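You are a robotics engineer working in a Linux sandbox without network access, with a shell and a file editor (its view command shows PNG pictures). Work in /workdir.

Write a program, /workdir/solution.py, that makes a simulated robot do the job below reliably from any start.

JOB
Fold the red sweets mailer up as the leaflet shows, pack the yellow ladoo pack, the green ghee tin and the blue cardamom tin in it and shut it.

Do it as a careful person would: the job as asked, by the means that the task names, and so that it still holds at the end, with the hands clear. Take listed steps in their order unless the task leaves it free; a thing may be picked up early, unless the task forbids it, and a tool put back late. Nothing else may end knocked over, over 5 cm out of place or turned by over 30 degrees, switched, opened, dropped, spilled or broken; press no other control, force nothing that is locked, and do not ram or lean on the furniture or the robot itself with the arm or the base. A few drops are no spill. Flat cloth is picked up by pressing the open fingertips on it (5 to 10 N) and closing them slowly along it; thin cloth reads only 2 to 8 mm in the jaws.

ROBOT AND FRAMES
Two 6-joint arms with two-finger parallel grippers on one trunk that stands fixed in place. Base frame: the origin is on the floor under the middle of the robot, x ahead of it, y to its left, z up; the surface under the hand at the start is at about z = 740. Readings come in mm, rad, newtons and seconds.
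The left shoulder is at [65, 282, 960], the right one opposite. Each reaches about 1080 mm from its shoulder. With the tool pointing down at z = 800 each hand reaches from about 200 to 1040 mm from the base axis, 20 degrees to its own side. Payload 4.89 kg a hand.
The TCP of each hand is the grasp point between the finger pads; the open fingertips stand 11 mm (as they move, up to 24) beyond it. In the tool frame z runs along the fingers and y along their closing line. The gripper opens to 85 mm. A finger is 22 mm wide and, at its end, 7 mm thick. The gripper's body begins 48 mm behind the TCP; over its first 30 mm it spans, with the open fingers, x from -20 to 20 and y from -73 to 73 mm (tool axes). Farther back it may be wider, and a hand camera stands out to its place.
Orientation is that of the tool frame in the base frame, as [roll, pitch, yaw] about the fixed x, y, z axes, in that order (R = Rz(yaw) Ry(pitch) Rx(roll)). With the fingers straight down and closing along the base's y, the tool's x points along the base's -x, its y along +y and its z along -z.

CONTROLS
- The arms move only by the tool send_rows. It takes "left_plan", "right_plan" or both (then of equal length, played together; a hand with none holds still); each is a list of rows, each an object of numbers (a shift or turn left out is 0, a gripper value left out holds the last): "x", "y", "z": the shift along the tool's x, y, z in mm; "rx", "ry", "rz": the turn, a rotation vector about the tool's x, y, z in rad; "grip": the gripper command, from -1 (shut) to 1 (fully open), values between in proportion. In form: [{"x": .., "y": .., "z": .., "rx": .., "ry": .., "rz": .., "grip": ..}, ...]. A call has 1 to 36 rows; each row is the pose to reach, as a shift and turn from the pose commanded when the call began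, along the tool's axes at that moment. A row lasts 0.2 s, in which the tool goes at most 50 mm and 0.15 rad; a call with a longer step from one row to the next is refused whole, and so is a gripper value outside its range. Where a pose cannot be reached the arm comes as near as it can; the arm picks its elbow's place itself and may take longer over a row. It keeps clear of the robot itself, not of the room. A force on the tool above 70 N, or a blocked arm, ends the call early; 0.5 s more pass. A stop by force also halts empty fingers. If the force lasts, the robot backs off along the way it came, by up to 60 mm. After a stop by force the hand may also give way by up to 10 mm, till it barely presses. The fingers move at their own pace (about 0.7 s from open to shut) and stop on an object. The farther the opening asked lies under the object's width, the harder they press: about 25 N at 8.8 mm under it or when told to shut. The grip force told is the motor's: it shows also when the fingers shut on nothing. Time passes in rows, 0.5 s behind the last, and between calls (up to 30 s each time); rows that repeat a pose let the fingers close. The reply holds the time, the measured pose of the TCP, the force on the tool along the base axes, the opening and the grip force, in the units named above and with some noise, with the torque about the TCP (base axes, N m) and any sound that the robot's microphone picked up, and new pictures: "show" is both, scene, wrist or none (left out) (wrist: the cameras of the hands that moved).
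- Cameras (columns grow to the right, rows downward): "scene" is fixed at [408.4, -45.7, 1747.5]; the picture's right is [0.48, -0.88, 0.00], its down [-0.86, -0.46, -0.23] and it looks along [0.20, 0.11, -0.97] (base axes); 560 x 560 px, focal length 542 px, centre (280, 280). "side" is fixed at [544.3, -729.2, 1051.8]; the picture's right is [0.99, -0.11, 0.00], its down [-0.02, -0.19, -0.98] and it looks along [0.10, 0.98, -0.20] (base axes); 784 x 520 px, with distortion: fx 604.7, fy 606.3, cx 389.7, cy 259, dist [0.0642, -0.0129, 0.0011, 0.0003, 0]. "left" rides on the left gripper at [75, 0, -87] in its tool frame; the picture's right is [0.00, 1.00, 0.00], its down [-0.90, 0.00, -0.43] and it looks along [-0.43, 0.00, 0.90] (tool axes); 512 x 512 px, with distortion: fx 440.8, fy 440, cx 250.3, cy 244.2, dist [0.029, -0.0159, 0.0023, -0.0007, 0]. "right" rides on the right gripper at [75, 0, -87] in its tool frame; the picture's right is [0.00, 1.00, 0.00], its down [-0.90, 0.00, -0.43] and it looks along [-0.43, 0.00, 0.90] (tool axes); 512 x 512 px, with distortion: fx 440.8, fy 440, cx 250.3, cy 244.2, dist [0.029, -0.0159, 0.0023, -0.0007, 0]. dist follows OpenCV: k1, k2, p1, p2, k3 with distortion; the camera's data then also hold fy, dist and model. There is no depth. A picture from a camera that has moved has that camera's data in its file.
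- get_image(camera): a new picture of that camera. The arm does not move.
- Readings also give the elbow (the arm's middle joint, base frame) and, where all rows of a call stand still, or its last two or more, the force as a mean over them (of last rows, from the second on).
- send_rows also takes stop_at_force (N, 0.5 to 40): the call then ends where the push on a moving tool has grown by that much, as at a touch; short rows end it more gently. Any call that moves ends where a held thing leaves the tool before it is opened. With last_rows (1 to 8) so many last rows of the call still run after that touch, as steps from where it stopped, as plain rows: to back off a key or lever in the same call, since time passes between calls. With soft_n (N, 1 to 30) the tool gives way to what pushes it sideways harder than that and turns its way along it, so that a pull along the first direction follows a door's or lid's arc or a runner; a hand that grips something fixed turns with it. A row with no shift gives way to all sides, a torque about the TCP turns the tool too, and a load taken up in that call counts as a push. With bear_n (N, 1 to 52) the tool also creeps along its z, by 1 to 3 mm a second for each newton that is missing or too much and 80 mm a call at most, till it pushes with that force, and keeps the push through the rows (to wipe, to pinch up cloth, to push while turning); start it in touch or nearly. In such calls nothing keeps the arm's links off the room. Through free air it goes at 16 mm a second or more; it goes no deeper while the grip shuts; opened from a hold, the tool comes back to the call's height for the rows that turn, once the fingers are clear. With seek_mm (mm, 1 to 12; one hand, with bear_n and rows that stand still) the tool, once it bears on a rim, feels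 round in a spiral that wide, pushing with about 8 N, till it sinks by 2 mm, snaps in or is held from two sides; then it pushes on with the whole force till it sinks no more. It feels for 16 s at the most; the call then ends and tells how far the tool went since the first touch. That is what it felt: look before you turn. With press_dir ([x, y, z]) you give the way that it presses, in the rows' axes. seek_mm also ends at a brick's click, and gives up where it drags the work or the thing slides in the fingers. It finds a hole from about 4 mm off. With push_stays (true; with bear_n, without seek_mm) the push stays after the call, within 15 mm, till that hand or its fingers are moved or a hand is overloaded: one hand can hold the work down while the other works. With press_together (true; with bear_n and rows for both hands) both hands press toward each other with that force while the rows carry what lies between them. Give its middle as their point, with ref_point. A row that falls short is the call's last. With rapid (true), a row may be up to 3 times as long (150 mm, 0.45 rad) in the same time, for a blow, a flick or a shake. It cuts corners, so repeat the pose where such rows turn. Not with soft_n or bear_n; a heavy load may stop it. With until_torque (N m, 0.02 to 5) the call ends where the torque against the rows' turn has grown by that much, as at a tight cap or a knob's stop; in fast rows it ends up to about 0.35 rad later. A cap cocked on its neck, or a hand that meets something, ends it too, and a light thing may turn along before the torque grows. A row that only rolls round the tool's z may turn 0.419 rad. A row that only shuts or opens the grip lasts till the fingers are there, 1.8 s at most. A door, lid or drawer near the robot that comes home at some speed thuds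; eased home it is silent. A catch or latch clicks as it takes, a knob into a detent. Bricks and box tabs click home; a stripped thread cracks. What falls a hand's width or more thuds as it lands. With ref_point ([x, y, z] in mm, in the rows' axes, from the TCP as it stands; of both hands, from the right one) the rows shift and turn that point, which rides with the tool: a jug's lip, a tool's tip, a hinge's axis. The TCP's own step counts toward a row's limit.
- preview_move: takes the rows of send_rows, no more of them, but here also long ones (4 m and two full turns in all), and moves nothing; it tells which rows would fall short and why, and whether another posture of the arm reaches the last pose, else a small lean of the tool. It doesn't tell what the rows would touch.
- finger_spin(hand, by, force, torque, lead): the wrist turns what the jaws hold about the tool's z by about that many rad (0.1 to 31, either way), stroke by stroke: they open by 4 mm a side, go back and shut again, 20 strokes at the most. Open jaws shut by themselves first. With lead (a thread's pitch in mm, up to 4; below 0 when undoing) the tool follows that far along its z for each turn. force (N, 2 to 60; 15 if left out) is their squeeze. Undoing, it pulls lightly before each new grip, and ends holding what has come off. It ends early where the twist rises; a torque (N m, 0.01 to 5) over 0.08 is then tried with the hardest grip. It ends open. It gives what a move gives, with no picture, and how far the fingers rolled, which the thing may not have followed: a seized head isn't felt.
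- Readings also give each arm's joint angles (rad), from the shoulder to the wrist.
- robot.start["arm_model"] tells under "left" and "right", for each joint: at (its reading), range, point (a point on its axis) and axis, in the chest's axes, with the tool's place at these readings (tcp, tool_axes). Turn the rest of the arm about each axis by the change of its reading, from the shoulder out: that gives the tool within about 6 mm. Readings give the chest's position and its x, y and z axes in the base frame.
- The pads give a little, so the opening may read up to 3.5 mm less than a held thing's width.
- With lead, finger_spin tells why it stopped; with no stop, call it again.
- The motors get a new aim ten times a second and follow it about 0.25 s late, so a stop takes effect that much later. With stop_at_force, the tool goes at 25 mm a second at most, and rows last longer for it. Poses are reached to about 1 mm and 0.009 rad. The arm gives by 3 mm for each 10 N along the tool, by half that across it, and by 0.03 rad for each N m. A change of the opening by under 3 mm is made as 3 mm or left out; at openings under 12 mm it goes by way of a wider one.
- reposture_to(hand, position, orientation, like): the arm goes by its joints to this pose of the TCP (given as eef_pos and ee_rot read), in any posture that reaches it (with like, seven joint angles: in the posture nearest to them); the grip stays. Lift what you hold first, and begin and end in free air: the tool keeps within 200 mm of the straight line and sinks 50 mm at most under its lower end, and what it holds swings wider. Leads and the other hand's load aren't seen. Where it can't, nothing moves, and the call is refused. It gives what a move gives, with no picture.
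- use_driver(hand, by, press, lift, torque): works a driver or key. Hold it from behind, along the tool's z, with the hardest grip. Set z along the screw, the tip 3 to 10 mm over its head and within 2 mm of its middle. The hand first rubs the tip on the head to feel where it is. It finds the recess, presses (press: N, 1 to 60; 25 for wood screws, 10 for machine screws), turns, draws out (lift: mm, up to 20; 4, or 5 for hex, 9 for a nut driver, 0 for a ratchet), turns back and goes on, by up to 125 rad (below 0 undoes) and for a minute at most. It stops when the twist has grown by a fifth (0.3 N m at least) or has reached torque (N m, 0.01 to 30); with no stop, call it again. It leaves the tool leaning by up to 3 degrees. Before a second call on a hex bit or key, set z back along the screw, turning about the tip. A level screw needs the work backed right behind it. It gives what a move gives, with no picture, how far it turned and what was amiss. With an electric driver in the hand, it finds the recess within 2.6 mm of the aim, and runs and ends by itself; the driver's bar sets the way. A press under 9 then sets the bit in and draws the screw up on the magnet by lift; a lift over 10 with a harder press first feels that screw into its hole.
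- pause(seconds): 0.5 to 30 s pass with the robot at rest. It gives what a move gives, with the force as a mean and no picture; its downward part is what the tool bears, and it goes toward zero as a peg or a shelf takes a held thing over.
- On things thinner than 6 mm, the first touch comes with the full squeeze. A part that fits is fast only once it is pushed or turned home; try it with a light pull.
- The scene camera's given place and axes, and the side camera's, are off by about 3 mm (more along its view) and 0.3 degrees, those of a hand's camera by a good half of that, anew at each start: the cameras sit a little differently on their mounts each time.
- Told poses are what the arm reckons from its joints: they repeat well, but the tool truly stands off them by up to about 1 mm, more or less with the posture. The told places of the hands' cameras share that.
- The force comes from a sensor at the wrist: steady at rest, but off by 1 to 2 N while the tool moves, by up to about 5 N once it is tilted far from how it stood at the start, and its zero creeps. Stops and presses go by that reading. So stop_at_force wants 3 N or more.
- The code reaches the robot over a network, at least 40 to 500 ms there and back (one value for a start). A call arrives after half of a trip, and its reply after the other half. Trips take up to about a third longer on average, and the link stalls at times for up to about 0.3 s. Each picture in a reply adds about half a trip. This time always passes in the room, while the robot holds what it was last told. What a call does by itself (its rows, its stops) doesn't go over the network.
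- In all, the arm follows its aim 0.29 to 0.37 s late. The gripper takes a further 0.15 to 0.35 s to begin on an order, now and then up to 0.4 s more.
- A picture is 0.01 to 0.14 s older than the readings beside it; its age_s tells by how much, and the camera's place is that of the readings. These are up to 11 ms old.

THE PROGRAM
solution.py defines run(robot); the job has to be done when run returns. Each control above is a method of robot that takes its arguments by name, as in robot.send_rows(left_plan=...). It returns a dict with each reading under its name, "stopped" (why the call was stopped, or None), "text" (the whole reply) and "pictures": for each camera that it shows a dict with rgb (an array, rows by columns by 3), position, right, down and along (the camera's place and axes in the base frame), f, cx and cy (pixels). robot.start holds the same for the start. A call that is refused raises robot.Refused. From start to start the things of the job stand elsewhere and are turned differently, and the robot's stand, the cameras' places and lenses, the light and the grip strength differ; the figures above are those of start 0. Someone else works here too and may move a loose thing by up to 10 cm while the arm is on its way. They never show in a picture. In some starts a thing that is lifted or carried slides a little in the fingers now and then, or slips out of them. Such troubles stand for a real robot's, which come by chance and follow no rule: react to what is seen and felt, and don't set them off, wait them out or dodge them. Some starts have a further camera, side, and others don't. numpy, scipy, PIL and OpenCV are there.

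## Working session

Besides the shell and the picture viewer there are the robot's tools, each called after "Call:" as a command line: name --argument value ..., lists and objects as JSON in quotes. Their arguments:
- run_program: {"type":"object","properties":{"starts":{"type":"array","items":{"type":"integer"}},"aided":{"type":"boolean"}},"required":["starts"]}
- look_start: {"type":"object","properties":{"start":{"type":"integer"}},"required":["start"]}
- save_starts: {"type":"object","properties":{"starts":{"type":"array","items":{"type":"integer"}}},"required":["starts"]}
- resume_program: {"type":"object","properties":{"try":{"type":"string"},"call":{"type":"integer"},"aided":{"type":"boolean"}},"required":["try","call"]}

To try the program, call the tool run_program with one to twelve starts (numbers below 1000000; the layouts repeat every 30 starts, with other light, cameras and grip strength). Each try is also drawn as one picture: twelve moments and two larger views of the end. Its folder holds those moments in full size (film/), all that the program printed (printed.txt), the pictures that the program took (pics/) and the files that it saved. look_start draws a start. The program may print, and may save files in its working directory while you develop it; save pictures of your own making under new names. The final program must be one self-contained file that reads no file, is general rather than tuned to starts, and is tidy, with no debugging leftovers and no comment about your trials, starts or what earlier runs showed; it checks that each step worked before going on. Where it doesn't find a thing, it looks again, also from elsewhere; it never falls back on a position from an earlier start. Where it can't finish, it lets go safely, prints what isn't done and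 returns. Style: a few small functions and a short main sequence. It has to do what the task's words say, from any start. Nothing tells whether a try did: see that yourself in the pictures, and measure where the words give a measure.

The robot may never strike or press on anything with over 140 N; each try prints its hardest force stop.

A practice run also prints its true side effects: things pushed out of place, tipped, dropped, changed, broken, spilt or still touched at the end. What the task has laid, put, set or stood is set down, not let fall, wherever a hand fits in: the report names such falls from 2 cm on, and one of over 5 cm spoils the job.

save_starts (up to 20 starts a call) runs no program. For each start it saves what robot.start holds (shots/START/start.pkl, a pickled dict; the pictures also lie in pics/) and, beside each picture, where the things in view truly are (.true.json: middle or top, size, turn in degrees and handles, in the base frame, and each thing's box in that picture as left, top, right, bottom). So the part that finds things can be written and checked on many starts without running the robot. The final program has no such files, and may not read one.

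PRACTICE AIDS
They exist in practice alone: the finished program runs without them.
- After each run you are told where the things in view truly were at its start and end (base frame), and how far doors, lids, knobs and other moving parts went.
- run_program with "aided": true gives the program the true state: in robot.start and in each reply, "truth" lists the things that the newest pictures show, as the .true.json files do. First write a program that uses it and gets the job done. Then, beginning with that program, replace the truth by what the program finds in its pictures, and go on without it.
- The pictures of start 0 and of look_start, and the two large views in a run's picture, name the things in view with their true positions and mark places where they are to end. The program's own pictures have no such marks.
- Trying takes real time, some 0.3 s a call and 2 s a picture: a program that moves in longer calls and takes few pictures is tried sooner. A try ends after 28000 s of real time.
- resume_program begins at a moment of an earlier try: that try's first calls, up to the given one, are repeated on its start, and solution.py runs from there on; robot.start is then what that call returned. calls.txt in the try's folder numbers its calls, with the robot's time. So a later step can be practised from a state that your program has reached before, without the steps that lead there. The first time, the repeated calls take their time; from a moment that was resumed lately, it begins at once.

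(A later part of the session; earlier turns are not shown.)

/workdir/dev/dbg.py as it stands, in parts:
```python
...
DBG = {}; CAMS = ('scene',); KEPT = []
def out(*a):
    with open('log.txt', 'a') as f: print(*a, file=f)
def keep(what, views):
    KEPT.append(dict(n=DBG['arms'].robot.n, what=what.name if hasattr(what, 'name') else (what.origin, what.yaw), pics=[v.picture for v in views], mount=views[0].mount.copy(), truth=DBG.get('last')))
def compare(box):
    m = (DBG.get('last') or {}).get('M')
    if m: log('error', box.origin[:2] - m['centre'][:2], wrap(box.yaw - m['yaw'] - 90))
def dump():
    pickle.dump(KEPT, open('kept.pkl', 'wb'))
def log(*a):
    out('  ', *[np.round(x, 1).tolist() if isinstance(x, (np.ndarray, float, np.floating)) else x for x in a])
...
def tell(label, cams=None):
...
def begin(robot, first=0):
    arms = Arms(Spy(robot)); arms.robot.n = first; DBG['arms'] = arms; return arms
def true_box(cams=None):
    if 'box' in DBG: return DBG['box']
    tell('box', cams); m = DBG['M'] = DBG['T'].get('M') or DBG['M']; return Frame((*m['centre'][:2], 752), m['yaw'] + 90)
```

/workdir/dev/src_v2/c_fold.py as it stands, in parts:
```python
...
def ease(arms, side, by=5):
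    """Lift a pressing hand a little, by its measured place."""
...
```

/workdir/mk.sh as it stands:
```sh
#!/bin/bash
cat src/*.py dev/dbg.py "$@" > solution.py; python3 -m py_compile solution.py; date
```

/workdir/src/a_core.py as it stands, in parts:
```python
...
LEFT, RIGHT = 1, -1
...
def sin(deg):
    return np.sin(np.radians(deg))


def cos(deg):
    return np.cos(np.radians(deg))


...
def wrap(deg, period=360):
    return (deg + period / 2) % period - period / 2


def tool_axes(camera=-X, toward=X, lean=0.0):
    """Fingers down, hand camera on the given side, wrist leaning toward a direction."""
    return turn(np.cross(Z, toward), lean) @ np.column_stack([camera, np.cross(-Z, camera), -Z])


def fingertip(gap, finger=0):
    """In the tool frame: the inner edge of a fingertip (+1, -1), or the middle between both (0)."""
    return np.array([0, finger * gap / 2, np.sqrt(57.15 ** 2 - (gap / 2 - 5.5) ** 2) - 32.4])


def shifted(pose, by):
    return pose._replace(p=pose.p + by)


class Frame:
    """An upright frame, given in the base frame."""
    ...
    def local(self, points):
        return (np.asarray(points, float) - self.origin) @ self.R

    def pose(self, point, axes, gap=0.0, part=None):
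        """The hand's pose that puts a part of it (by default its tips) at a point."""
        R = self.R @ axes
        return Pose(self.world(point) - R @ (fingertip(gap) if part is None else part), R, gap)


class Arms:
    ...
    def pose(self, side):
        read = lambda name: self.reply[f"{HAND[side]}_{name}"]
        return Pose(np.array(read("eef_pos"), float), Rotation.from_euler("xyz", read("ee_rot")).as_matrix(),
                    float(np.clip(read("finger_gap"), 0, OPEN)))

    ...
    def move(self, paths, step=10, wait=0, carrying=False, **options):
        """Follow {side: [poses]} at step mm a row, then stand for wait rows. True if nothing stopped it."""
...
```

Call:
run_program --starts '[5]' --aided true

```text
start 5: the program ran to its end; ended at 529 s after 258 calls; force stops 1, the hardest at 77 N; side effects: mailer is still touched; mailer right inner is still touched; mailer left inner is still touched; picture: runs/045_start5/film.png
truly, at the start (base frame, mm): red sweets mailer middle [439.0, 138.0, 753.0], turned -90.0 degrees; yellow ladoo pack middle [607.0, -160.0, 770.0], turned 36.0 degrees; red sweets mailer inside top [443.0, 138.0, 755.0], turned -90.0 degrees; green ghee tin middle [496.0, -148.0, 770.0], turned 122.0 degrees; blue cardamom tin middle [432.0, -302.0, 759.0], turned 179.0 degrees; red sweets mailer back wall middle [529.0, 139.0, 753.0], turned to -0.0 degrees (shut 90.0, open 0.0); red sweets mailer lid middle [618.0, 139.0, 753.0], turned to 0.0 degrees (shut 90.0, open 0.0); red sweets mailer left back ear middle [527.0, 255.0, 753.0], turned to 0.0 degrees (shut 90.0, open 0.0); red sweets mailer left lid wing middle [618.0, 245.0, 753.0], turned to 0.0 degrees (shut 90.0, open 0.0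); pale packing board middle [522.0, 64.0, 746.0], turned -90.0 degrees; red sweets mailer right inner wall middle [440.0, -56.0, 753.0], turned to -0.0 degrees (shut 90.0, open 0.0); red sweets mailer right back ear middle [529.0, 22.0, 753.0], turned to 0.0 degrees (shut 90.0, open 0.0); red sweets mailer left outer wall middle [438.0, 263.0, 753.0], turned to 0.0 degrees (shut 90.0, open 0.0); red sweets mailer right lid wing middle [620.0, 34.0, 753.0], turned to 0.0 degrees (shut 90.0, open 0.0); red sweets mailer tuck flap middle [703.0, 140.0, 753.0], turned to 0.0 degrees (shut 90.0, open 0.0); red sweets mailer right wall top middle [440.0, -22.0, 753.0], turned to -0.0 degrees (shut 90.0, open 0.0)
truly, at the end (base frame, mm): red sweets mailer middle [469.0, 148.0, 753.0], turned -79.0 degrees; yellow ladoo pack middle [607.0, -160.0, 770.0], turned 36.0 degrees; red sweets mailer inside top [473.0, 149.0, 755.0], turned -79.0 degrees; green ghee tin middle [513.0, -212.0, 770.0], turned 122.0 degrees; blue cardamom tin middle [432.0, -302.0, 759.0], turned 179.0 degrees; red sweets mailer right wall top middle [483.0, 78.0, 816.0], turned to 22.8 degrees (shut 90.0, open 0.0); red sweets mailer right inner wall middle [476.0, 111.0, 817.0], turned to 51.6 degrees (shut 90.0, open 0.0); red sweets mailer right outer wall middle [485.0, 66.0, 784.0], turned to 108.5 degrees (shut 90.0, open 0.0); red sweets mailer right back ear middle [542.0, 86.0, 790.0], turned to 127.0 degrees (shut 90.0, open 0.0); red sweets mailer right front ear middle [423.0, 69.0, 788.0], turned to 142.0 degrees (shut 90.0, open 0.0); red sweets mailer front wall middle [396.0, 134.0, 781.0], turned to 60.3 degrees (shut 90.0, open 0.0); red sweets mailer back wall middle [546.0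, 163.0, 779.0], turned to 53.1 degrees (shut 90.0, open 0.0); pale packing board middle [523.0, 63.0, 746.0], turned -90.0 degrees; red sweets mailer left front ear middle [402.0, 227.0, 793.0], turned to 89.7 degrees (shut 90.0, open 0.0); red sweets mailer left back ear middle [508.0, 245.0, 793.0], turned to 93.4 degrees (shut 90.0, open 0.0); red sweets mailer left outer wall middle [448.0, 259.0, 779.0], turned to 52.7 degrees (shut 90.0, open 0.0)
truly, parts that move: red sweets mailer back wall turns from 90 (shut) to 0 (open) degrees: -0 at the start, -0 to 92.3 on the way, 53.1 at the end; red sweets mailer lid turns from 90 (shut) to 0 (open) degrees: 0 at the start, -37.9 to 0 on the way, -17.2 at the end; red sweets mailer left back ear turns from 90 (shut) to 0 (open) degrees: 0 at the start, 0 to 171.5 on the way, 93.4 at the end; red sweets mailer left lid wing turns from 90 (shut) to 0 (open) degrees: 0 at the start, 0 to 0 on the way, -0 at the end; red sweets mailer right inner wall turns from 90 (shut) to 0 (open) degrees: -0 at the start, -0 to 57.5 on the way, 51.6 at the end; red sweets mailer right back ear turns from 90 (shut) to 0 (open) degrees: 0 at the start, 0 to 170.6 on the way, 127 at the end; red sweets mailer left outer wall turns from 90 (shut) to 0 (open) degrees: 0 at the start, 0 to 90.6 on the way, 52.7 at the end; red sweets mailer right lid wing turns from 90 (shut) to 0 (open) degrees: 0 at the start, 0 to 0 on the way, 0 at the end
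not done: force stop
```

```bash
cd /workdir && cut -c1-190 runs/045_start5/log.txt
```

```text
   board 58.70000076293945
   blank 84.30000305175781
   fit 75.9 [308.3, 273.7]
   room 2.5
   room -44.1
   good 10.3 [496.1, -146.8, 770.0] 0.0
   gap 45.2
[21] over: M[439,138,753] y-90.0 t0  | L[2,0,0] R[0,1,0]
   down [-0.0, 0.3, 0.4] [0.1, 0.6, 0.5]
[26] put: M[439,138,753] y-90.0 t0  | L[2,0,0] R[0,0,0]
   room 97.3
   corner [1, 1, 0] 0.4 -0.0
[29] caught: M[440,140,753] y-89.0 t0  | L[0,1,0] R[-2,0,1]
[31] slid: M[458,142,753] y-89.0 t0  | L[0,1,0] R[-3,-1,4]
   blank 84.0999984741211
   fit 75.7 [312.7, 273.3]
   fit 96.7 [226.6, 240.4]
   fit 95.3 [231.4, 233.6]
== square 83.2
   fit 97.4 [41.9, 33.1]
   error [-0.7, 0.2] -0.3
   loosen 11.5 [8.4, 0.8, -0.2]
[61] lifted: M[460,141,753] y-89.0 t0 fw=26 | L[4,1,28] R[-9,-1,-1]
[64] loose: M[460,141,753] y-89.0 t0 fw=8 | L[4,0,27] R[2,0,0]
[66] hooked: M[460,141,753] y-89.0 t0 fw=37 | L[4,1,28] R[-5,0,-2]
[68] folded: M[460,141,753] y-89.0 t0 fw=137 lfe=-5 rfe=-5 | L[4,1,27] R[-2,0,5]
   fit 98.7 [41.9, 34.1]
   error [-2.0, -0.2] 0.7
[75] 50: M[460,141,753] y-89.0 t0 fw=88 rfe=34 | L[4,0,28] R[0,-2,-1]
[77] swept: M[460,141,753] y-89.0 t0 fw=64 rfe=164 | L[4,1,28] R[2,-1,0]
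[79] squeezed: M[460,141,753] y-89.0 t0 fw=71 rfe=172 | L[3,1,28] R[4,0,-1]
   fit 97.4 [41.9, 33.1]
   error [-0.7, -0.3] 0.3
   loosen 5.1 [-0.8, 3.3, -0.1]
[91] lifted: M[460,141,753] y-89.0 t0 fw=64 rbe=27 rfe=99 | L[4,1,28] R[0,-4,0]
[94] loose: M[460,141,753] y-89.0 t0 fw=64 rbe=9 | L[3,2,28] R[0,0,0]
[96] hooked: M[460,141,753] y-89.0 t0 fw=64 rbe=47 rfe=99 | L[3,1,27] R[0,-1,0]
[98] folded: M[460,141,753] y-89.0 t0 fw=64 rbe=171 rfe=99 | L[3,1,28] R[1,0,1]
   fit 98.7 [41.9, 34.1]
   error [-0.7, -0.4] 0.4
   fit 97.4 [41.9, 33.1]
   error [-0.6, 0.7] 0.3
[113] 50: M[459,141,753] y-89.0 t0 fw=88 lfe=34 rbe=93 rfe=98 | L[-1,1,-1] R[0,1,28]
[115] swept: M[459,141,753] y-89.0 t0 fw=64 lfe=163 rbe=93 rfe=98 | L[0,0,-1] R[0,1,28]
[117] squeezed: M[459,141,753] y-89.0 t0 fw=71 lfe=172 rbe=93 rfe=98 | L[0,-1,1] R[0,1,28]
   fit 97.4 [41.9, 33.1]
   error [-0.9, 0.7] 0.3
   loosen 5.3 [1.2, -4.0, -0.2]
[132] lifted: M[459,141,753] y-89.0 t0 fw=64 lbe=28 rbe=93 rfe=98 | L[1,5,1] R[0,0,28]
[135] loose: M[459,141,753] y-89.0 t0 fw=64 lbe=9 rbe=93 rfe=98 | L[2,0,0] R[0,0,28]
[137] hooked: M[459,141,753] y-89.0 t0 fw=64 lbe=48 rbe=93 rfe=98 | L[2,1,0] R[0,0,28]
[139] folded: M[459,141,753] y-89.0 t0 fw=64 lbe=172 rbe=93 rfe=98 | L[2,0,1] R[0,0,28]
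   fit 98.7 [41.9, 34.1]
   error [-0.7, 0.8] 0.3
   fit 98.7 [41.9, 34.1]
   error [-0.2, 0.7] 0.3
   gap 2.8
[154] pinched: M[458,140,753] y-89.0 t0 fw=64 lbe=90 rbe=93 rfe=98 | L[0,2,4] R[-2,-2,27]
[156] 42: M[457,141,754] y-88.0 t0 bw=35 fw=64 lbe=90 lfe=99 rbe=93 rfe=98 | L[5,5,-6] R[-4,-1,27]
[158] 90: M[456,141,753] y-87.0 t0 bw=80 fw=64 lbe=89 lfe=99 rbe=93 rfe=98 | L[4,1,3] R[-5,-1,28]
[168] tilted: M[469,134,753] y-80.0 t0 bw=88 fw=64 lbe=82 lfe=99 lid=-38 | L[1,-2,14] R[0,0,2]
   fit 97.4 [41.9, 33.1]
   error [-1.8, -0.3] 0.2
[175] on ear: M[471,133,754] y-79.0 t0 bw=90 fw=66 lbe=80 lfe=99 rbe=93 rfe=99 | L[0,-3,-1] R[0,1,1]
[178] drawn: M[471,133,753] y-79.0 t0 lbe=80 lfe=99 rbe=93 rfe=98 | L[0,-3,-1] R[-1,1,7]
   ears at [0.8, -87.8, 43.2]
   fit 100.0 [41.9, 35.1]
   error [-0.7, 0.8] -0.3
== ends 368.4
   loosen 7.9 [-0.1, -4.7, -1.2]
[195] lifted: M[472,133,753] y-79.0 t0 lbe=80 lfe=99 liw=36 lwt=14 rbe=93 rfe=99 | L[-1,6,4] R[-1,0,26]
[198] loose: M[472,133,753] y-79.0 t0 bw=92 fw=92 liw=13 rbe=93 rfe=99 | L[2,-1,0] R[-1,0,26]
[200] hooked: M[472,133,753] y-79.0 t0 lbe=80 lfe=99 liw=41 low=3 lwt=14 rbe=93 rfe=99 | L[2,2,0] R[0,0,26]
   gap 3.2
[202] pinched: M[472,133,754] y-79.0 t0 bw=92 lbe=81 liw=45 low=8 lwt=14 rbe=94 rfe=99 | L[1,4,0] R[2,0,26]
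[204] 45: M[472,133,753] y-79.0 t0 lbe=86 liw=35 low=41 lwt=10 rbe=94 rfe=99 | L[-1,8,6] R[4,1,25]
[206] 87: M[472,133,753] y-79.0 t0 lbe=89 liw=17 low=86 rbe=94 rfe=99 | L[-2,3,15] R[4,2,25]
[212] 80: M[472,133,753] y-79.0 t0 lbe=90 lfe=99 liw=63 low=90 lwt=16 rbe=94 rfe=100 | L[1,0,2] R[3,2,25]
   ease 5.0 [0.3, 0.5, -0.1]
   ease -2.6 [0.0, 0.6, -0.4]
[216] low: M[471,147,753] y-79.0 t0 fw=68 lbe=90 lfe=99 liw=99 low=90 lwt=3 rbe=93 rfe=98 | L[-8,4,62] R[0,1,0]
   pinch 78.0
[218] pinched: M[469,158,755] y-79.0 t1 fw=68 lbe=89 lfe=89 liw=106 low=89 lwt=11 rbe=93 rfe=98 | L[3,-7,21] R[0,1,0]
[220] let go: M[469,159,753] y-79.0 t0 fw=68 lbe=90 lfe=90 liw=109 low=90 lwt=12 rbe=93 rfe=98 | L[-1,1,4] R[0,1,0]
   msg[221]: stopped in row 5 (left hand): the held thing left the tool; the commanded pose is now the measured one
   ridge [0.4, 83.9, 75.7]
[225] pressed: M[469,148,753] y-79.0 t0 lbe=97 lfe=90 liw=85 low=80 lwt=7 rbe=92 rfe=98 | L[-3,-5,19] R[0,1,-1]
   fit 96.1 [41.9, 32.1]
   error [-0.6, 0.0] -0.1
   loosen 5.5 [0.2, 2.8, 0.2]
[239] lifted: M[469,148,753] y-79.0 t0 bw=47 fw=68 lbe=93 lfe=90 liw=72 low=52 rbe=92 rfe=98 riw=24 rwt=25 | L[0,1,26] R[0,-5,3]
[242] loose: M[469,148,753] y-79.0 t0 bw=47 fw=68 lbe=93 lfe=90 liw=72 low=52 rfe=98 riw=7 rwt=8 | L[0,1,27] R[0,1,0]
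[244] hooked: M[469,148,753] y-79.0 t0 bw=47 fw=68 lbe=93 lfe=90 low=52 rbe=92 rfe=98 riw=20 row=12 rwt=22 | L[0,1,26] R[0,-1,0]
   gap 3.2
[246] pinched: M[469,148,753] y-79.0 t0 bw=47 fw=68 lbe=93 lfe=90 liw=72 low=52 rbe=92 rfe=98 riw=26 row=14 rwt=24 | L[0,1,27] R[-1,5,-1]
[248] 45: M[469,148,753] y-79.0 t0 bw=47 fw=68 lbe=93 lfe=90 liw=72 low=52 rbe=92 rfe=98 riw=18 row=47 rwt=17 | L[0,1,27] R[1,0,-2]
[250] 87: M[469,148,753] y-79.0 t0 bw=47 fw=68 lbe=93 lfe=90 liw=72 low=52 rbe=92 rfe=98 riw=6 row=90 rwt=7 | L[0,1,27] R[1,-1,-5]
[256] 80: M[469,148,753] y-79.0 t0 bw=48 fw=68 lbe=93 lfe=90 low=53 rbe=109 rfe=112 riw=36 row=98 rwt=30 | L[0,1,27] R[-1,1,5]
   msg[257]: stopped in row 13 (right hand): the force on the tool passed its limit at 77 N (the readings are from after the stop) (hand on the other arm); the commanded pose is now the meas
[258] gave up: M[469,148,753] y-79.0 t0 bw=53 fw=60 lbe=93 lfe=90 low=53 rbe=127 rfe=142 riw=52 row=109 rwt=22 | L[0,1,27] R[-1,1,5]
```

View /workdir/runs/045_start5/film.png

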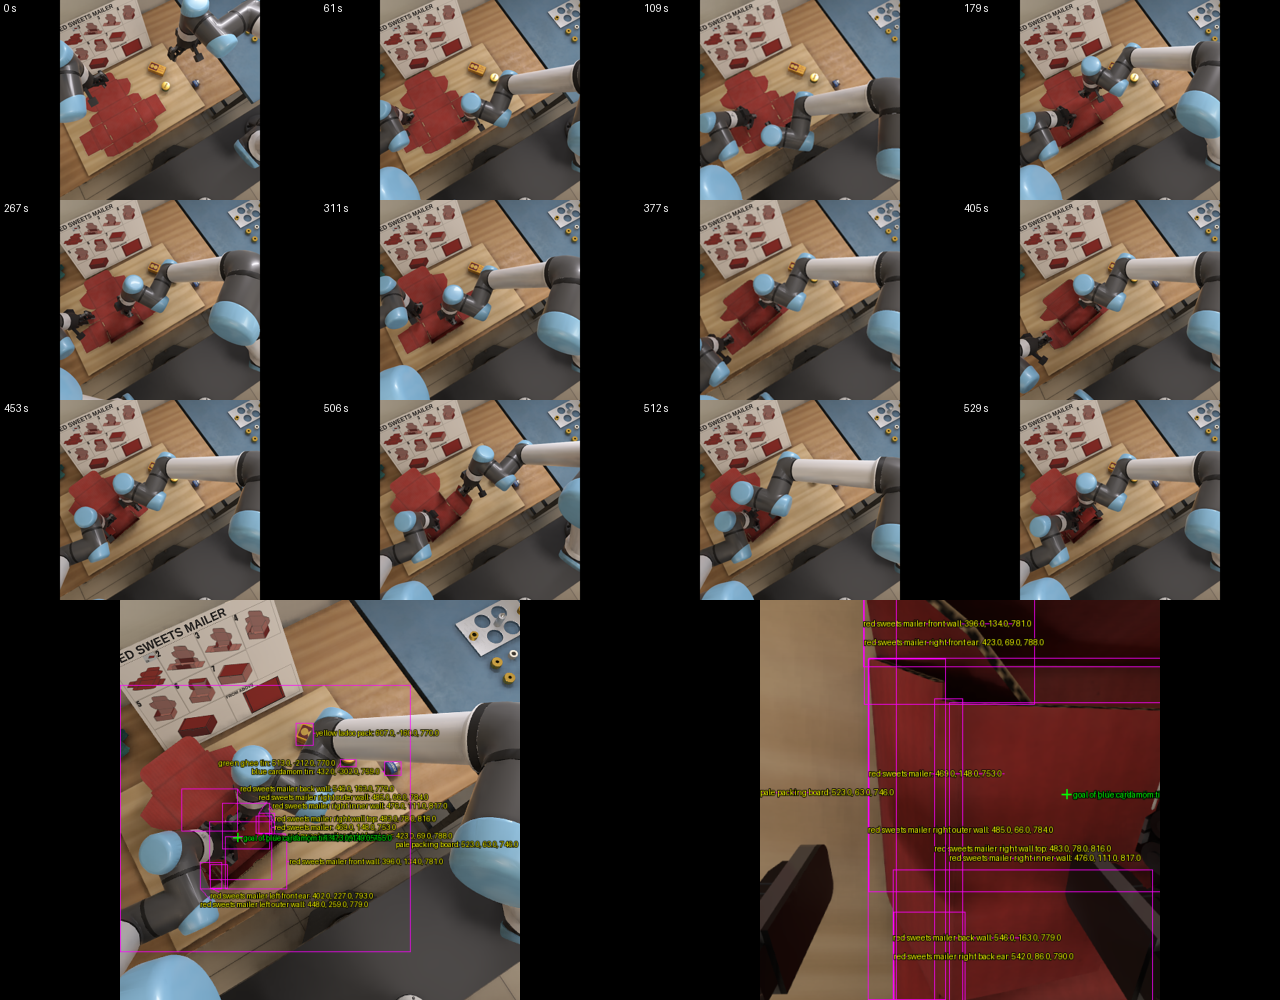

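```bash
cd /workdir && for r in 029 030 031 034; do echo == $r; grep -v "as much as" runs/${r}_start0/printed.txt | cut -c1-150 | head -24; done
```

```text
== 029
[157] box: M[609,217,755] y-84.0 t1 bw=92 fw=92 liw=18 lwt=7 rbe=91 rfe=96 row=2 | L[0,0,1] R[0,2,25]
[161] stood: M[609,217,755] y-84.0 t1 lfe=96 liw=20 low=78 lwt=9 rbe=91 rfe=96 row=2 | L[0,2,2] R[0,2,25]
[164] 80: M[609,217,753] y-84.0 t0 lbe=90 lfe=96 liw=43 low=90 lwt=34 rbe=91 rfe=96 | L[1,0,4] R[0,3,25]
   ease 4.0 [1.5, 2.7, 17.9]
   ease 4.0 [0.5, 2.6, 12.3]
   ease 3.9 [-0.1, 1.2, 6.2]
[169] eased: M[609,217,753] y-84.0 t0 lbe=90 lfe=96 liw=43 low=90 lwt=34 rbe=88 rfe=93 | L[-1,-1,4] R[0,1,6]
[172] 120: M[609,217,753] y-84.0 t0 fw=91 lbe=90 lfe=96 liw=55 low=90 lwt=61 rbe=89 rfe=94 | L[0,0,3] R[0,0,7]
[175] 150: M[609,216,753] y-84.0 t0 fw=91 lbe=90 lfe=96 liw=81 low=90 lwt=67 rbe=90 rfe=95 | L[0,2,3] R[0,0,7]
   msg[176]: stopped in row 2 (left hand): the held thing left the tool; the commanded pose is now the measured one
   pinch 14.0
[178] pinched: M[609,215,753] y-84.0 t0 lbe=90 lfe=90 liw=111 low=90 lwt=67 rbe=90 rfe=96 | L[0,-3,-1] R[-1,1,3]
[181] down: M[609,216,753] y-84.0 t0 lbe=90 lfe=90 liw=113 low=90 lwt=67 rbe=90 rfe=95 | L[0,-7,15] R[-1,1,3]
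[184] let go: M[609,216,753] y-84.0 t0 lbe=89 lfe=89 liw=93 low=87 lwt=55 rbe=90 rfe=95 | L[1,-1,1] R[-1,1,4]
[188] end: M[610,241,784] y-89.0 t31 fw=72 lbe=85 lfe=88 liw=63 low=52 lwt=38 rbe=88 rfe=95 | L[0,-1,1] R[-1,1,0]
== 030
[157] box: M[609,217,755] y-84.0 t1 bw=92 fw=92 liw=18 lwt=7 rbe=91 rfe=96 row=2 | L[0,0,1] R[0,2,25]
[161] stood: M[609,217,755] y-84.0 t1 lfe=96 liw=21 low=78 lwt=9 rbe=91 rfe=96 row=2 | L[-1,1,2] R[1,2,25]
[164] 80: M[609,217,754] y-84.0 t0 lbe=90 lfe=96 liw=42 low=90 lwt=36 rbe=91 rfe=96 | L[0,1,4] R[0,3,25]
   ease 3.5 [-0.5, -0.4, 3.5]
   ease -2.8 [-0.3, 0.4, 5.8]
   ease -1.4 [-0.4, 0.3, 6.5]
[169] eased: M[609,217,753] y-84.0 t0 lbe=90 lfe=96 liw=42 low=90 lwt=36 rbe=89 rfe=94 | L[-1,1,4] R[0,0,6]
[172] 120: M[609,217,753] y-84.0 t0 fw=90 lbe=90 lfe=96 liw=48 low=90 lwt=66 rbe=89 rfe=94 | L[0,0,3] R[-1,0,6]
[175] 150: M[609,215,753] y-84.0 t0 fw=90 lbe=90 lfe=91 liw=48 low=89 lwt=98 rbe=91 rfe=96 | L[0,0,3] R[-1,1,5]
   pinch 21.2
[178] pinched: M[608,222,754] y-84.0 t0 fw=91 lbe=90 lfe=90 liw=72 low=89 lwt=91 rbe=85 rfe=91 | L[0,-3,2] R[-1,0,6]
[181] down: M[609,222,753] y-84.0 t0 fw=90 lbe=90 lfe=90 liw=73 low=89 lwt=90 rbe=85 rfe=91 | L[-5,0,18] R[0,1,5]
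[184] down: M[609,222,753] y-84.0 t0 fw=90 lbe=90 lfe=90 liw=74 low=89 lwt=90 rbe=85 rfe=91 | L[-10,0,40] R[-1,1,5]
[187] let go: M[609,222,753] y-84.0 t0 fw=91 lbe=90 lfe=90 liw=67 low=88 lwt=87 rbe=85 rfe=91 | L[0,-1,0] R[-1,0,5]
[191] end: M[609,222,753] y-84.0 t0 fw=91 lbe=90 lfe=90 liw=67 low=88 lwt=87 rbe=85 rfe=91 | L[0,-1,0] R[-1,0,5]
== 031
[176] box: M[609,215,753] y-84.0 t0 fw=90 lbe=90 lfe=91 liw=48 low=89 lwt=98 rbe=91 rfe=96 | L[1,0,3] R[-1,1,6]
[179] low: M[610,215,753] y-84.0 t0 bw=90 fw=90 lbe=90 lfe=90 liw=48 low=90 lwt=99 rbe=91 rfe=96 | L[0,0,3] R[-1,1,5]
   36.4 1.1
[182] 36: M[609,216,755] y-84.0 t1 bw=90 fw=90 lbe=90 lfe=90 liw=56 low=90 lwt=99 rbe=90 rfe=96 | L[0,0,1] R[-1,0,6]
   31.0 3.5
[185] 30: M[609,216,755] y-84.0 t1 bw=90 fw=90 lbe=90 lfe=90 liw=61 low=90 lwt=99 rbe=91 rfe=96 | L[1,-2,1] R[-1,1,5]
   27.4 7.5
[188] 24: M[609,218,755] y-84.0 t1 fw=90 lbe=90 lfe=90 liw=72 low=89 lwt=91 rbe=89 rfe=94 | L[1,-3,2] R[-1,1,5]
   22.0 10.6
[191] 18: M[609,218,755] y-84.0 t1 lbe=90 lfe=90 liw=88 low=89 lwt=80 rbe=88 rfe=93 | L[0,0,2] R[-1,1,5]
   12.2 5.8
[194] 10: M[609,218,754] y-84.0 t0 lbe=90 lfe=90 liw=108 low=90 lwt=70 rbe=87 rfe=92 | L[-1,-1,1] R[-1,1,5]
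   9.4 18.7
[197] shut: M[609,217,754] y-84.0 t0 lbe=90 lfe=90 liw=110 low=90 lwt=70 rbe=89 rfe=94 | L[-1,2,0] R[-1,0,5]
[200] open: M[609,217,753] y-84.0 t0 lbe=90 lfe=90 liw=101 low=90 lwt=78 rbe=89 rfe=94 | L[0,0,1] R[-1,0,5]
[204] end: M[609,217,753] y-84.0 t0 fw=91 lbe=90 lfe=90 liw=101 low=90 lwt=78 rbe=89 rfe=94 | L[0,0,1] R[-1,0,5]
== 034
[229] box: M[609,217,753] y-84.0 t0 bw=86 fw=88 lbe=90 lfe=90 liw=87 low=90 lwt=93 rbe=88 | L[-4,1,27] R[-1,0,0]
   loosen 6.2 [-0.4, 3.6, 0.6]
[242] lifted: M[609,218,753] y-84.0 t0 bw=86 fw=88 lbe=90 lfe=90 liw=87 low=90 lwt=93 rbe=88 riw=26 rwt=24 | L[-1,0,28] R[-2,-6,3]
[246] loose: M[609,218,753] y-84.0 t0 bw=86 fw=88 lbe=90 lfe=90 liw=87 low=90 lwt=93 rfe=93 riw=8 rwt=7 | L[-1,0,28] R[-1,0,0]
[249] hooked: M[609,218,753] y-84.0 t0 bw=86 fw=88 lbe=90 lfe=90 liw=87 low=90 lwt=93 rbe=88 riw=23 row=11 rwt=21 | L[-1,0,29] R[-1,-2,0]
   gap 3.2
[252] pinched: M[609,218,753] y-84.0 t0 bw=86 fw=88 lbe=90 lfe=90 liw=87 low=90 lwt=93 rbe=88 riw=27 row=14 rwt=23 | L[-1,-1,28] R[-1,3,0]
[255] 45: M[609,217,753] y-85.0 t0 bw=86 fw=88 lbe=90 lfe=90 liw=87 low=90 lwt=93 riw=18 row=48 rwt=15 | L[-2,-1,29] R[1,4,-7]
[258] 87: M[609,217,755] y-84.0 t1 bw=86 fw=88 lbe=90 lfe=90 liw=87 low=90 lwt=93 riw=6 row=88 rwt=6 | L[-3,1,29] R[1,-1,-9]
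[265] 80: M[609,217,753] y-84.0 t0 fw=88 lbe=90 lfe=90 liw=87 low=90 lwt=93 rbe=90 rfe=93 riw=29 row=90 rwt=48 | L[-1,-1,28] R[0,0,2]
[268] low: M[609,217,753] y-84.0 t0 fw=88 lbe=90 lfe=90 liw=87 low=90 lwt=93 rbe=90 rfe=93 riw=47 row=90 rwt=99 | L[-1,-1,28] R[-2,-4,5]
   msg[269]: stopped in row 6 (right hand): the held thing left the tool; the commanded pose is now the measured one
   pinch 9.4
[272] pinched: M[609,217,753] y-84.0 t0 fw=88 lbe=90 lfe=90 liw=87 low=90 lwt=93 rbe=90 rfe=90 riw=109 row=90 rwt=71 | L[-1,-1,28] R[-1,2,0]
[275] let go: M[609,217,753] y-84.0 t0 fw=88 lbe=90 lfe=90 liw=87 low=90 lwt=93 rbe=90 rfe=90 riw=101 row=90 rwt=78 | L[-1,-1,28] R[-1,1,0]
   ridge [0.0, -85.0, 64.8]
[280] pressed: M[609,217,753] y-84.0 t0 bw=89 fw=89 lbe=90 lfe=90 liw=87 low=90 rbe=90 rfe=90 riw=86 row=90 rwt=94 | L[0,-1,27] R[-5,0,18]
[285] end: M[609,217,753] y-84.0 t0 lbe=90 lfe=90 liw=87 low=90 lwt=93 lid=-21 rbe=90 rfe=90 riw=86 row=90 rwt=93 | L[0,0,0] R[-1,1,-1]
```

```bash
cd /workdir && for r in 027 028; do echo == $r; grep -v "as much as" runs/${r}_start0/printed.txt | cut -c1-150 | head -12; done; sed -n 208,222p runs/045_start5/calls.txt; ls runs/045_start5 runs/045_start5/pics | head -20
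```

```text
== 027
[126] box: M[609,216,753] y-84.0 t0 lbe=86 lfe=96 rbe=90 rfe=96 | L[0,0,0] R[-2,0,26]
   loosen 5.2 [0.4, -2.2, -0.7]
[135] lifted: M[609,216,753] y-84.0 t0 bw=92 fw=92 liw=15 low=2 lwt=17 rbe=90 rfe=96 | L[-2,5,2] R[-2,0,26]
[139] loose: M[609,216,753] y-84.0 t0 bw=92 fw=92 lwt=2 rbe=90 rfe=96 | L[0,0,3] R[-2,0,26]
[142] 2: M[610,213,753] y-84.0 t0 bw=92 fw=92 lwt=3 rbe=92 rfe=97 | L[-1,13,3] R[0,-4,26]
[145] 10: M[611,202,753] y-84.0 t0 bw=92 fw=92 liw=8 lwt=10 rbe=107 rfe=111 | L[-1,11,4] R[-2,-1,25]
[148] 20: M[611,202,753] y-84.0 t0 bw=92 fw=92 lbe=87 liw=21 lwt=15 rbe=107 rfe=111 | L[-3,15,10] R[-1,-1,25]
[151] 35: M[611,202,753] y-84.0 t0 bw=92 fw=92 lbe=87 liw=62 lwt=10 rbe=107 rfe=111 | L[-1,5,9] R[-1,0,25]
[154] 50: M[611,202,753] y-84.0 t0 bw=92 lbe=87 lfe=96 liw=69 low=4 lwt=14 rbe=107 rfe=111 | L[-1,2,3] R[-1,0,25]
[157] 70: M[611,202,753] y-84.0 t0 bw=92 fw=92 lbe=87 lfe=96 rbe=108 rfe=111 | L[0,1,2] R[-1,0,25]
[160] 88: M[611,202,753] y-84.0 t0 bw=92 fw=92 lbe=87 lfe=96 rbe=108 rfe=111 | L[0,1,2] R[-1,0,25]
[163] rest: M[611,202,753] y-84.0 t0 bw=92 fw=92 liw=36 lwt=2 lid=-22 rbe=108 rfe=111 | L[-1,0,2] R[-1,-1,25]
== 028
[126] box: M[609,216,753] y-84.0 t0 lbe=86 lfe=96 rbe=90 rfe=96 | L[0,0,0] R[-2,0,26]
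   loosen 5.8 [0.2, -2.4, -0.3]
[135] lifted: M[609,216,753] y-84.0 t0 lbe=86 lfe=96 liw=30 lwt=20 rbe=90 rfe=96 | L[-1,5,4] R[-2,0,26]
[139] loose: M[609,216,753] y-84.0 t0 bw=92 fw=92 liw=10 lwt=5 rbe=90 rfe=96 | L[-1,0,2] R[-2,0,26]
[142] hooked: M[609,216,753] y-84.0 t0 lbe=87 lfe=96 liw=26 low=10 lwt=18 rbe=90 rfe=96 | L[-1,3,2] R[-2,0,26]
   gap 3.2
[145] pinched: M[609,217,754] y-84.0 t0 lbe=87 lfe=96 liw=37 low=8 lwt=18 rbe=90 rfe=96 | L[0,-8,1] R[-2,0,25]
[148] 45: M[609,217,758] y-84.0 t3 lbe=88 lfe=96 liw=28 low=43 lwt=14 rbe=91 rfe=96 row=3 | L[0,0,-1] R[0,-4,26]
[151] 87: M[610,217,758] y-84.0 t3 lbe=90 lfe=96 liw=13 low=88 lwt=6 rbe=91 rfe=96 row=3 | L[-1,1,-3] R[0,-3,25]
[156] rest: M[609,217,755] y-84.0 t1 bw=92 fw=92 liw=18 lwt=7 rbe=91 rfe=96 row=2 | L[0,-1,0] R[0,2,24]
[160] stood: M[609,217,755] y-84.0 t1 lfe=96 liw=20 low=78 lwt=9 rbe=91 rfe=96 row=2 | L[0,1,1] R[0,2,26]
[163] 50: M[609,217,754] y-84.0 t0 lbe=90 lfe=96 liw=32 low=90 lwt=17 rbe=91 rfe=96 | L[0,1,2] R[0,2,25]
208 416.1 s send_rows
209 417.4 s send_rows
210 419.5 s send_rows
211 424.0 s send_rows
212 424.4 s get_image
213 427.7 s send_rows
214 429.4 s send_rows
215 433.1 s send_rows
216 433.5 s get_image
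217 443.4 s send_rows
218 443.8 s get_image
219 452.2 s send_rows
220 452.6 s get_image
221 454.8 s send_rows
222 456.3 s send_rows
runs/045_start5:
calls.txt
film
film.png
kept.pkl
log.txt
pics
printed.txt
solution.py

runs/045_start5/pics:
000_left.json
000_left.png
000_right.json
000_right.png
000_scene.json
000_scene.png
000_side.json
000_side.png
002_left.json
```

```bash
cd /workdir && python3 - <<'E'
s=open('dev/dbg.py').read()
s=s.replace("""    if m: log('error', box.origin[:2] - m['centre'][:2], wrap(box.yaw - m['yaw'] - 90))""","""    out('   [%d] Frame((%.1f,%.1f,752),%.2f)' % (DBG['arms'].robot.n, *box.origin[:2], box.yaw), 'error' if m else '', *(np.round([*(box.origin[:2] - m['centre'][:2]), wrap(box.yaw - m['yaw'] - 90)], 1) if m else ()))""")
s=s.replace("def dump():\n","def dump():\n    out('mounts', {s: np.round(m, 2).tolist() for s, m in DBG['arms'].mount.items()})\n")
s=s.replace("def out(*a):\n","def out(*a):\n    if DBG.get('print'): return print(*a)\n")
s=s.replace("""    ang = ' '.join(f"{''.join(w[0] for w in n.split()[1:]) if n != 'M lid' else 'lid'}={t['now']:.0f}\"""","""    ang = ' '.join(f"{''.join(w[0] for w in n.split()[1:]) if n != 'M lid' else 'lid'}={t['now']:.{DBG.get('digits', 0)}f}\"""")
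open('dev/dbg.py','w').write(s)
E
cat > dev/m6.py <<'E'


def run(robot):
    globals()['CAMS'] = ('scene', 'side', 'left', 'right'); DBG.update(digits=1)
    arms = begin(robot, 212); box = true_box()
    for k in range(7):
        arms.move({RIGHT: [shifted(arms.aim[RIGHT], (10 if k == 0 else 2) * Z)]}, step=4, wait=2)
        globals()['CAMS'] = ('scene', 'right')
        log(box.local(arms.pose(RIGHT).p)); tell('ease')
E
./mk.sh dev/m6.py
```

```text
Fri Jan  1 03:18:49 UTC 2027
```

Call:
resume_program --try "045_start5" --call 212 --aided true

```text
start 5: the program ran to its end; ended at 450 s after 25 calls; force stops 0; side effects: mailer left inner is still touched; mailer right front ear is still touched; picture: runs/046_start5/film.png
truly, at the start (base frame, mm): red sweets mailer middle [439.0, 138.0, 753.0], turned -90.0 degrees; yellow ladoo pack middle [607.0, -160.0, 770.0], turned 36.0 degrees; red sweets mailer inside top [443.0, 138.0, 755.0], turned -90.0 degrees; green ghee tin middle [496.0, -148.0, 770.0], turned 122.0 degrees; blue cardamom tin middle [432.0, -302.0, 759.0], turned 179.0 degrees; red sweets mailer back wall middle [529.0, 139.0, 753.0], turned to -0.0 degrees (shut 90.0, open 0.0); red sweets mailer lid middle [618.0, 139.0, 753.0], turned to 0.0 degrees (shut 90.0, open 0.0); red sweets mailer left back ear middle [527.0, 255.0, 753.0], turned to 0.0 degrees (shut 90.0, open 0.0); red sweets mailer left lid wing middle [618.0, 245.0, 753.0], turned to 0.0 degrees (shut 90.0, open 0.0); pale packing board middle [522.0, 64.0, 746.0], turned -90.0 degrees; red sweets mailer right inner wall middle [440.0, -56.0, 753.0], turned to -0.0 degrees (shut 90.0, open 0.0); red sweets mailer right back ear middle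 [529.0, 22.0, 753.0], turned to 0.0 degrees (shut 90.0, open 0.0); red sweets mailer left outer wall middle [438.0, 263.0, 753.0], turned to 0.0 degrees (shut 90.0, open 0.0); red sweets mailer right lid wing middle [620.0, 34.0, 753.0], turned to 0.0 degrees (shut 90.0, open 0.0); red sweets mailer tuck flap middle [703.0, 140.0, 753.0], turned to 0.0 degrees (shut 90.0, open 0.0); red sweets mailer right wall top middle [440.0, -22.0, 753.0], turned to -0.0 degrees (shut 90.0, open 0.0)
truly, at the end (base frame, mm): red sweets mailer middle [472.0, 132.0, 753.0], turned -79.0 degrees; yellow ladoo pack middle [607.0, -160.0, 770.0], turned 36.0 degrees; red sweets mailer inside top [476.0, 133.0, 755.0], turned -79.0 degrees; green ghee tin middle [513.0, -212.0, 770.0], turned 122.0 degrees; blue cardamom tin middle [432.0, -302.0, 759.0], turned 179.0 degrees; red sweets mailer left wall top middle [454.0, 222.0, 820.0], turned to 12.8 degrees (shut 90.0, open 0.0); red sweets mailer left inner wall middle [460.0, 192.0, 829.0], turned to 65.8 degrees (shut 90.0, open 0.0); red sweets mailer left outer wall middle [454.0, 224.0, 785.0], turned to 90.8 degrees (shut 90.0, open 0.0); red sweets mailer right front ear middle [446.0, 40.0, 790.0], turned to 97.9 degrees (shut 90.0, open 0.0); red sweets mailer left front ear middle [414.0, 209.0, 790.0], turned to 98.9 degrees (shut 90.0, open 0.0); red sweets mailer right back ear middle [542.0, 56.0, 793.0], turned to 92.5 degrees (shut 90.0, open 0.0); red sweets mailer left back ear middle [509.0, 230.0, 793.0], turned to 92.2 degrees (shut 90.0, open 0.0); red sweets mailer right outer wall middle [495.0, 10.0, 754.0], turned to 0.5 degrees (shut 90.0, open 0.0); pale packing board middle [523.0, 63.0, 746.0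], turned -90.0 degrees; red sweets mailer right wall top middle [502.0, -25.0, 754.0], turned to 0.0 degrees (shut 90.0, open 0.0); red sweets mailer front wall middle [405.0, 120.0, 783.0], turned to 73.5 degrees (shut 90.0, open 0.0)
truly, parts that move: red sweets mailer back wall turns from 90 (shut) to 0 (open) degrees: -0 at the start, -0 to 92.3 on the way, 54.7 at the end; red sweets mailer lid turns from 90 (shut) to 0 (open) degrees: 0 at the start, -37.9 to 0 on the way, -17.2 at the end; red sweets mailer left back ear turns from 90 (shut) to 0 (open) degrees: 0 at the start, 0 to 171.5 on the way, 92.2 at the end; red sweets mailer left lid wing turns from 90 (shut) to 0 (open) degrees: 0 at the start, 0 to 0 on the way, 0 at the end; red sweets mailer right inner wall turns from 90 (shut) to 0 (open) degrees: -0 at the start, -0 to -0 on the way, -0 at the end; red sweets mailer right back ear turns from 90 (shut) to 0 (open) degrees: 0 at the start, 0 to 170.6 on the way, 92.5 at the end; red sweets mailer left outer wall turns from 90 (shut) to 0 (open) degrees: 0 at the start, 0 to 90.8 on the way, 90.8 at the end; red sweets mailer right lid wing turns from 90 (shut) to 0 (open) degrees: 0 at the start, 0 to 0 on the way, 0 at the end
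```

```bash
cd /workdir && cut -c1-190 runs/046_start5/log.txt; ls runs/046_start5/pics/*.png | tail -20
```

```text
[216] box: M[472,133,753] y-79.0 t0 bw=90.1 lbe=90.1 lfe=98.9 liw=62.7 low=90.4 lwt=16.1 rbe=94.2 rfe=99.7 | L[1,0,2] R[3,2,25]
   [-2.2, -88.2, 69.0]
[219] ease: M[472,133,753] y-79.0 t0 lfe=98.9 liw=63.3 low=90.4 lwt=15.8 rbe=92.9 rfe=98.3 | L[1,0,2] R[0,1,6]
   [-2.1, -88.3, 70.6]
[222] ease: M[472,133,753] y-79.0 t0 lfe=98.9 liw=63.4 low=90.4 lwt=15.7 rbe=92.9 rfe=98.4 | L[2,0,2] R[0,1,5]
   [-1.7, -88.1, 72.0]
[225] ease: M[472,133,753] y-79.0 t0 lfe=98.9 liw=63.4 low=90.4 lwt=15.7 rbe=93.1 rfe=98.5 | L[2,0,2] R[0,1,5]
   [-1.9, -88.4, 76.3]
[228] ease: M[472,132,753] y-79.0 t0 fw=77.4 lfe=98.9 liw=64.0 low=90.6 lwt=14.7 rbe=92.9 rfe=98.3 | L[2,0,2] R[0,1,7]
   [-1.8, -87.7, 77.2]
[231] ease: M[472,132,753] y-79.0 t0 fw=75.1 lfe=98.9 liw=64.0 low=90.6 lwt=14.7 rbe=93.3 rfe=98.6 | L[2,-1,2] R[0,1,7]
   [-1.1, -88.4, 78.5]
[234] ease: M[472,132,753] y-79.0 t0 fw=74.1 lfe=98.9 liw=64.1 low=90.6 lwt=14.7 rbe=92.7 rfe=98.1 | L[2,-1,2] R[1,2,5]
   [-1.6, -88.6, 78.8]
[237] ease: M[472,132,753] y-79.0 t0 fw=73.5 lbe=92.2 lfe=98.9 liw=65.8 low=90.8 lwt=12.8 rbe=92.5 rfe=97.9 | L[2,0,2] R[2,1,3]
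runs/046_start5/pics/254_scene.png
runs/046_start5/pics/255_scene.png
runs/046_start5/pics/256_side.png
runs/046_start5/pics/257_left.png
runs/046_start5/pics/258_right.png
runs/046_start5/pics/260_scene.png
runs/046_start5/pics/261_right.png
runs/046_start5/pics/263_scene.png
runs/046_start5/pics/264_right.png
runs/046_start5/pics/266_scene.png
runs/046_start5/pics/267_right.png
runs/046_start5/pics/269_scene.png
runs/046_start5/pics/270_right.png
runs/046_start5/pics/272_scene.png
runs/046_start5/pics/273_right.png
runs/046_start5/pics/275_scene.png
runs/046_start5/pics/276_right.png
runs/046_start5/pics/278_scene.png
runs/046_start5/pics/279_right.png
```

```bash
cd /workdir && cat > dev/m6.py <<'E'


def run(robot):
    globals()['CAMS'] = ('scene', 'left'); DBG.update(digits=0)
    arms = begin(robot, 212); box = Frame((471.3, 133.8, 752), 10.7); side = LEFT
    out_ = side * Y
    def at(y, z, lean=20, gap=62):
        return box.pose(out_ * y + Z * z, tool_axes(-X, out_, lean), gap, fingertip(gap, -side))
    def over(angle, *hand):
        y = 91 - 7 * sin(angle / 2) - 46 * sin(angle) + 1.5 * cos(angle) + 5 * (angle < 90)
        return at(y, 64.5 + 7 * cos(angle / 2) + 46 * cos(angle) + 1.5 * sin(angle), *hand)
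    def pinch(gap, z=6.5):
        return at(95.2 - gap, z, 0, gap)
    arms.aim[LEFT] = arms.aim[LEFT]._replace(gap=62); arms.aim[RIGHT] = arms.aim[RIGHT]._replace(gap=14)
    ease(arms, RIGHT); tell('eased', ('scene', 'side', 'left', 'right'))
    down = [over(*hand) for hand in ((90,), (100,), (110, 18, 58), (120, 15, 53), (130, 12, 47), (140, 8, 42))]
    for k, p in enumerate(down + [pinch(40, 22)]):
        arms.move({side: [p]}, step=8, wait=1); log(arms.pose(side).gap); tell(str(90 + 10 * k))
E
./mk.sh dev/m6.py
```

```text
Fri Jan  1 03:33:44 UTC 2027
```

Call:
resume_program --try "045_start5" --call 212 --aided true

```text
start 5: the program ran to its end; ended at 456 s after 28 calls; force stops 0; side effects: mailer right front ear is still touched; mailer right back ear is still touched; mailer left inner is still touched; picture: runs/047_start5/film.png
truly, at the start (base frame, mm): red sweets mailer middle [439.0, 138.0, 753.0], turned -90.0 degrees; yellow ladoo pack middle [607.0, -160.0, 770.0], turned 36.0 degrees; red sweets mailer inside top [443.0, 138.0, 755.0], turned -90.0 degrees; green ghee tin middle [496.0, -148.0, 770.0], turned 122.0 degrees; blue cardamom tin middle [432.0, -302.0, 759.0], turned 179.0 degrees; red sweets mailer back wall middle [529.0, 139.0, 753.0], turned to -0.0 degrees (shut 90.0, open 0.0); red sweets mailer lid middle [618.0, 139.0, 753.0], turned to 0.0 degrees (shut 90.0, open 0.0); red sweets mailer left back ear middle [527.0, 255.0, 753.0], turned to 0.0 degrees (shut 90.0, open 0.0); red sweets mailer left lid wing middle [618.0, 245.0, 753.0], turned to 0.0 degrees (shut 90.0, open 0.0); pale packing board middle [522.0, 64.0, 746.0], turned -90.0 degrees; red sweets mailer right inner wall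 middle [440.0, -56.0, 753.0], turned to -0.0 degrees (shut 90.0, open 0.0); red sweets mailer right back ear middle [529.0, 22.0, 753.0], turned to 0.0 degrees (shut 90.0, open 0.0); red sweets mailer left outer wall middle [438.0, 263.0, 753.0], turned to 0.0 degrees (shut 90.0, open 0.0); red sweets mailer right lid wing middle [620.0, 34.0, 753.0], turned to 0.0 degrees (shut 90.0, open 0.0); red sweets mailer tuck flap middle [703.0, 140.0, 753.0], turned to 0.0 degrees (shut 90.0, open 0.0); red sweets mailer right wall top middle [440.0, -22.0, 753.0], turned to -0.0 degrees (shut 90.0, open 0.0)
truly, at the end (base frame, mm): red sweets mailer middle [472.0, 133.0, 753.0], turned -79.0 degrees; yellow ladoo pack middle [607.0, -160.0, 770.0], turned 36.0 degrees; red sweets mailer inside top [476.0, 133.0, 755.0], turned -79.0 degrees; green ghee tin middle [513.0, -212.0, 770.0], turned 122.0 degrees; blue cardamom tin middle [432.0, -302.0, 759.0], turned 179.0 degrees; red sweets mailer left inner wall middle [457.0, 206.0, 798.0], turned to 130.9 degrees (shut 90.0, open 0.0); red sweets mailer left outer wall middle [454.0, 225.0, 785.0], turned to 88.8 degrees (shut 90.0, open 0.0); red sweets mailer left wall top middle [454.0, 225.0, 820.0], turned to 13.7 degrees (shut 90.0, open 0.0); red sweets mailer left front ear middle [421.0, 215.0, 785.0], turned to 89.5 degrees (shut 90.0, open 0.0); red sweets mailer right front ear middle [454.0, 41.0, 785.0], turned to 98.2 degrees (shut 90.0, open 0.0); red sweets mailer right back ear middle [522.0, 52.0, 785.0], turned to 92.7 degrees (shut 90.0, open 0.0); red sweets mailer right outer wall middle [495.0, 10.0, 754.0], turned to 0.5 degrees (shut 90.0, open 0.0); pale packing board middle [523.0, 63.0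, 746.0], turned -90.0 degrees; red sweets mailer back wall middle [531.0, 144.0, 785.0], turned to 86.7 degrees (shut 90.0, open 0.0); red sweets mailer right lid wing middle [573.0, 45.0, 871.0], turned to 0.0 degrees (shut 90.0, open 0.0); red sweets mailer front wall middle [412.0, 121.0, 785.0], turned to 87.6 degrees (shut 90.0, open 0.0)
truly, parts that move: red sweets mailer back wall turns from 90 (shut) to 0 (open) degrees: -0 at the start, -0 to 86.7 on the way, 86.7 at the end; red sweets mailer lid turns from 90 (shut) to 0 (open) degrees: 0 at the start, 0 to 0 on the way, 0 at the end; red sweets mailer left back ear turns from 90 (shut) to 0 (open) degrees: 0 at the start, 0 to 0 on the way, 0 at the end; red sweets mailer left lid wing turns from 90 (shut) to 0 (open) degrees: 0 at the start, 0 to 0 on the way, 0 at the end; red sweets mailer right inner wall turns from 90 (shut) to 0 (open) degrees: -0 at the start, -0 to -0 on the way, -0 at the end; red sweets mailer right back ear turns from 90 (shut) to 0 (open) degrees: 0 at the start, 0 to 94.2 on the way, 92.7 at the end; red sweets mailer left outer wall turns from 90 (shut) to 0 (open) degrees: 0 at the start, 0 to 90.4 on the way, 88.8 at the end; red sweets mailer right lid wing turns from 90 (shut) to 0 (open) degrees: 0 at the start, 0 to 0 on the way, 0 at the end
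```

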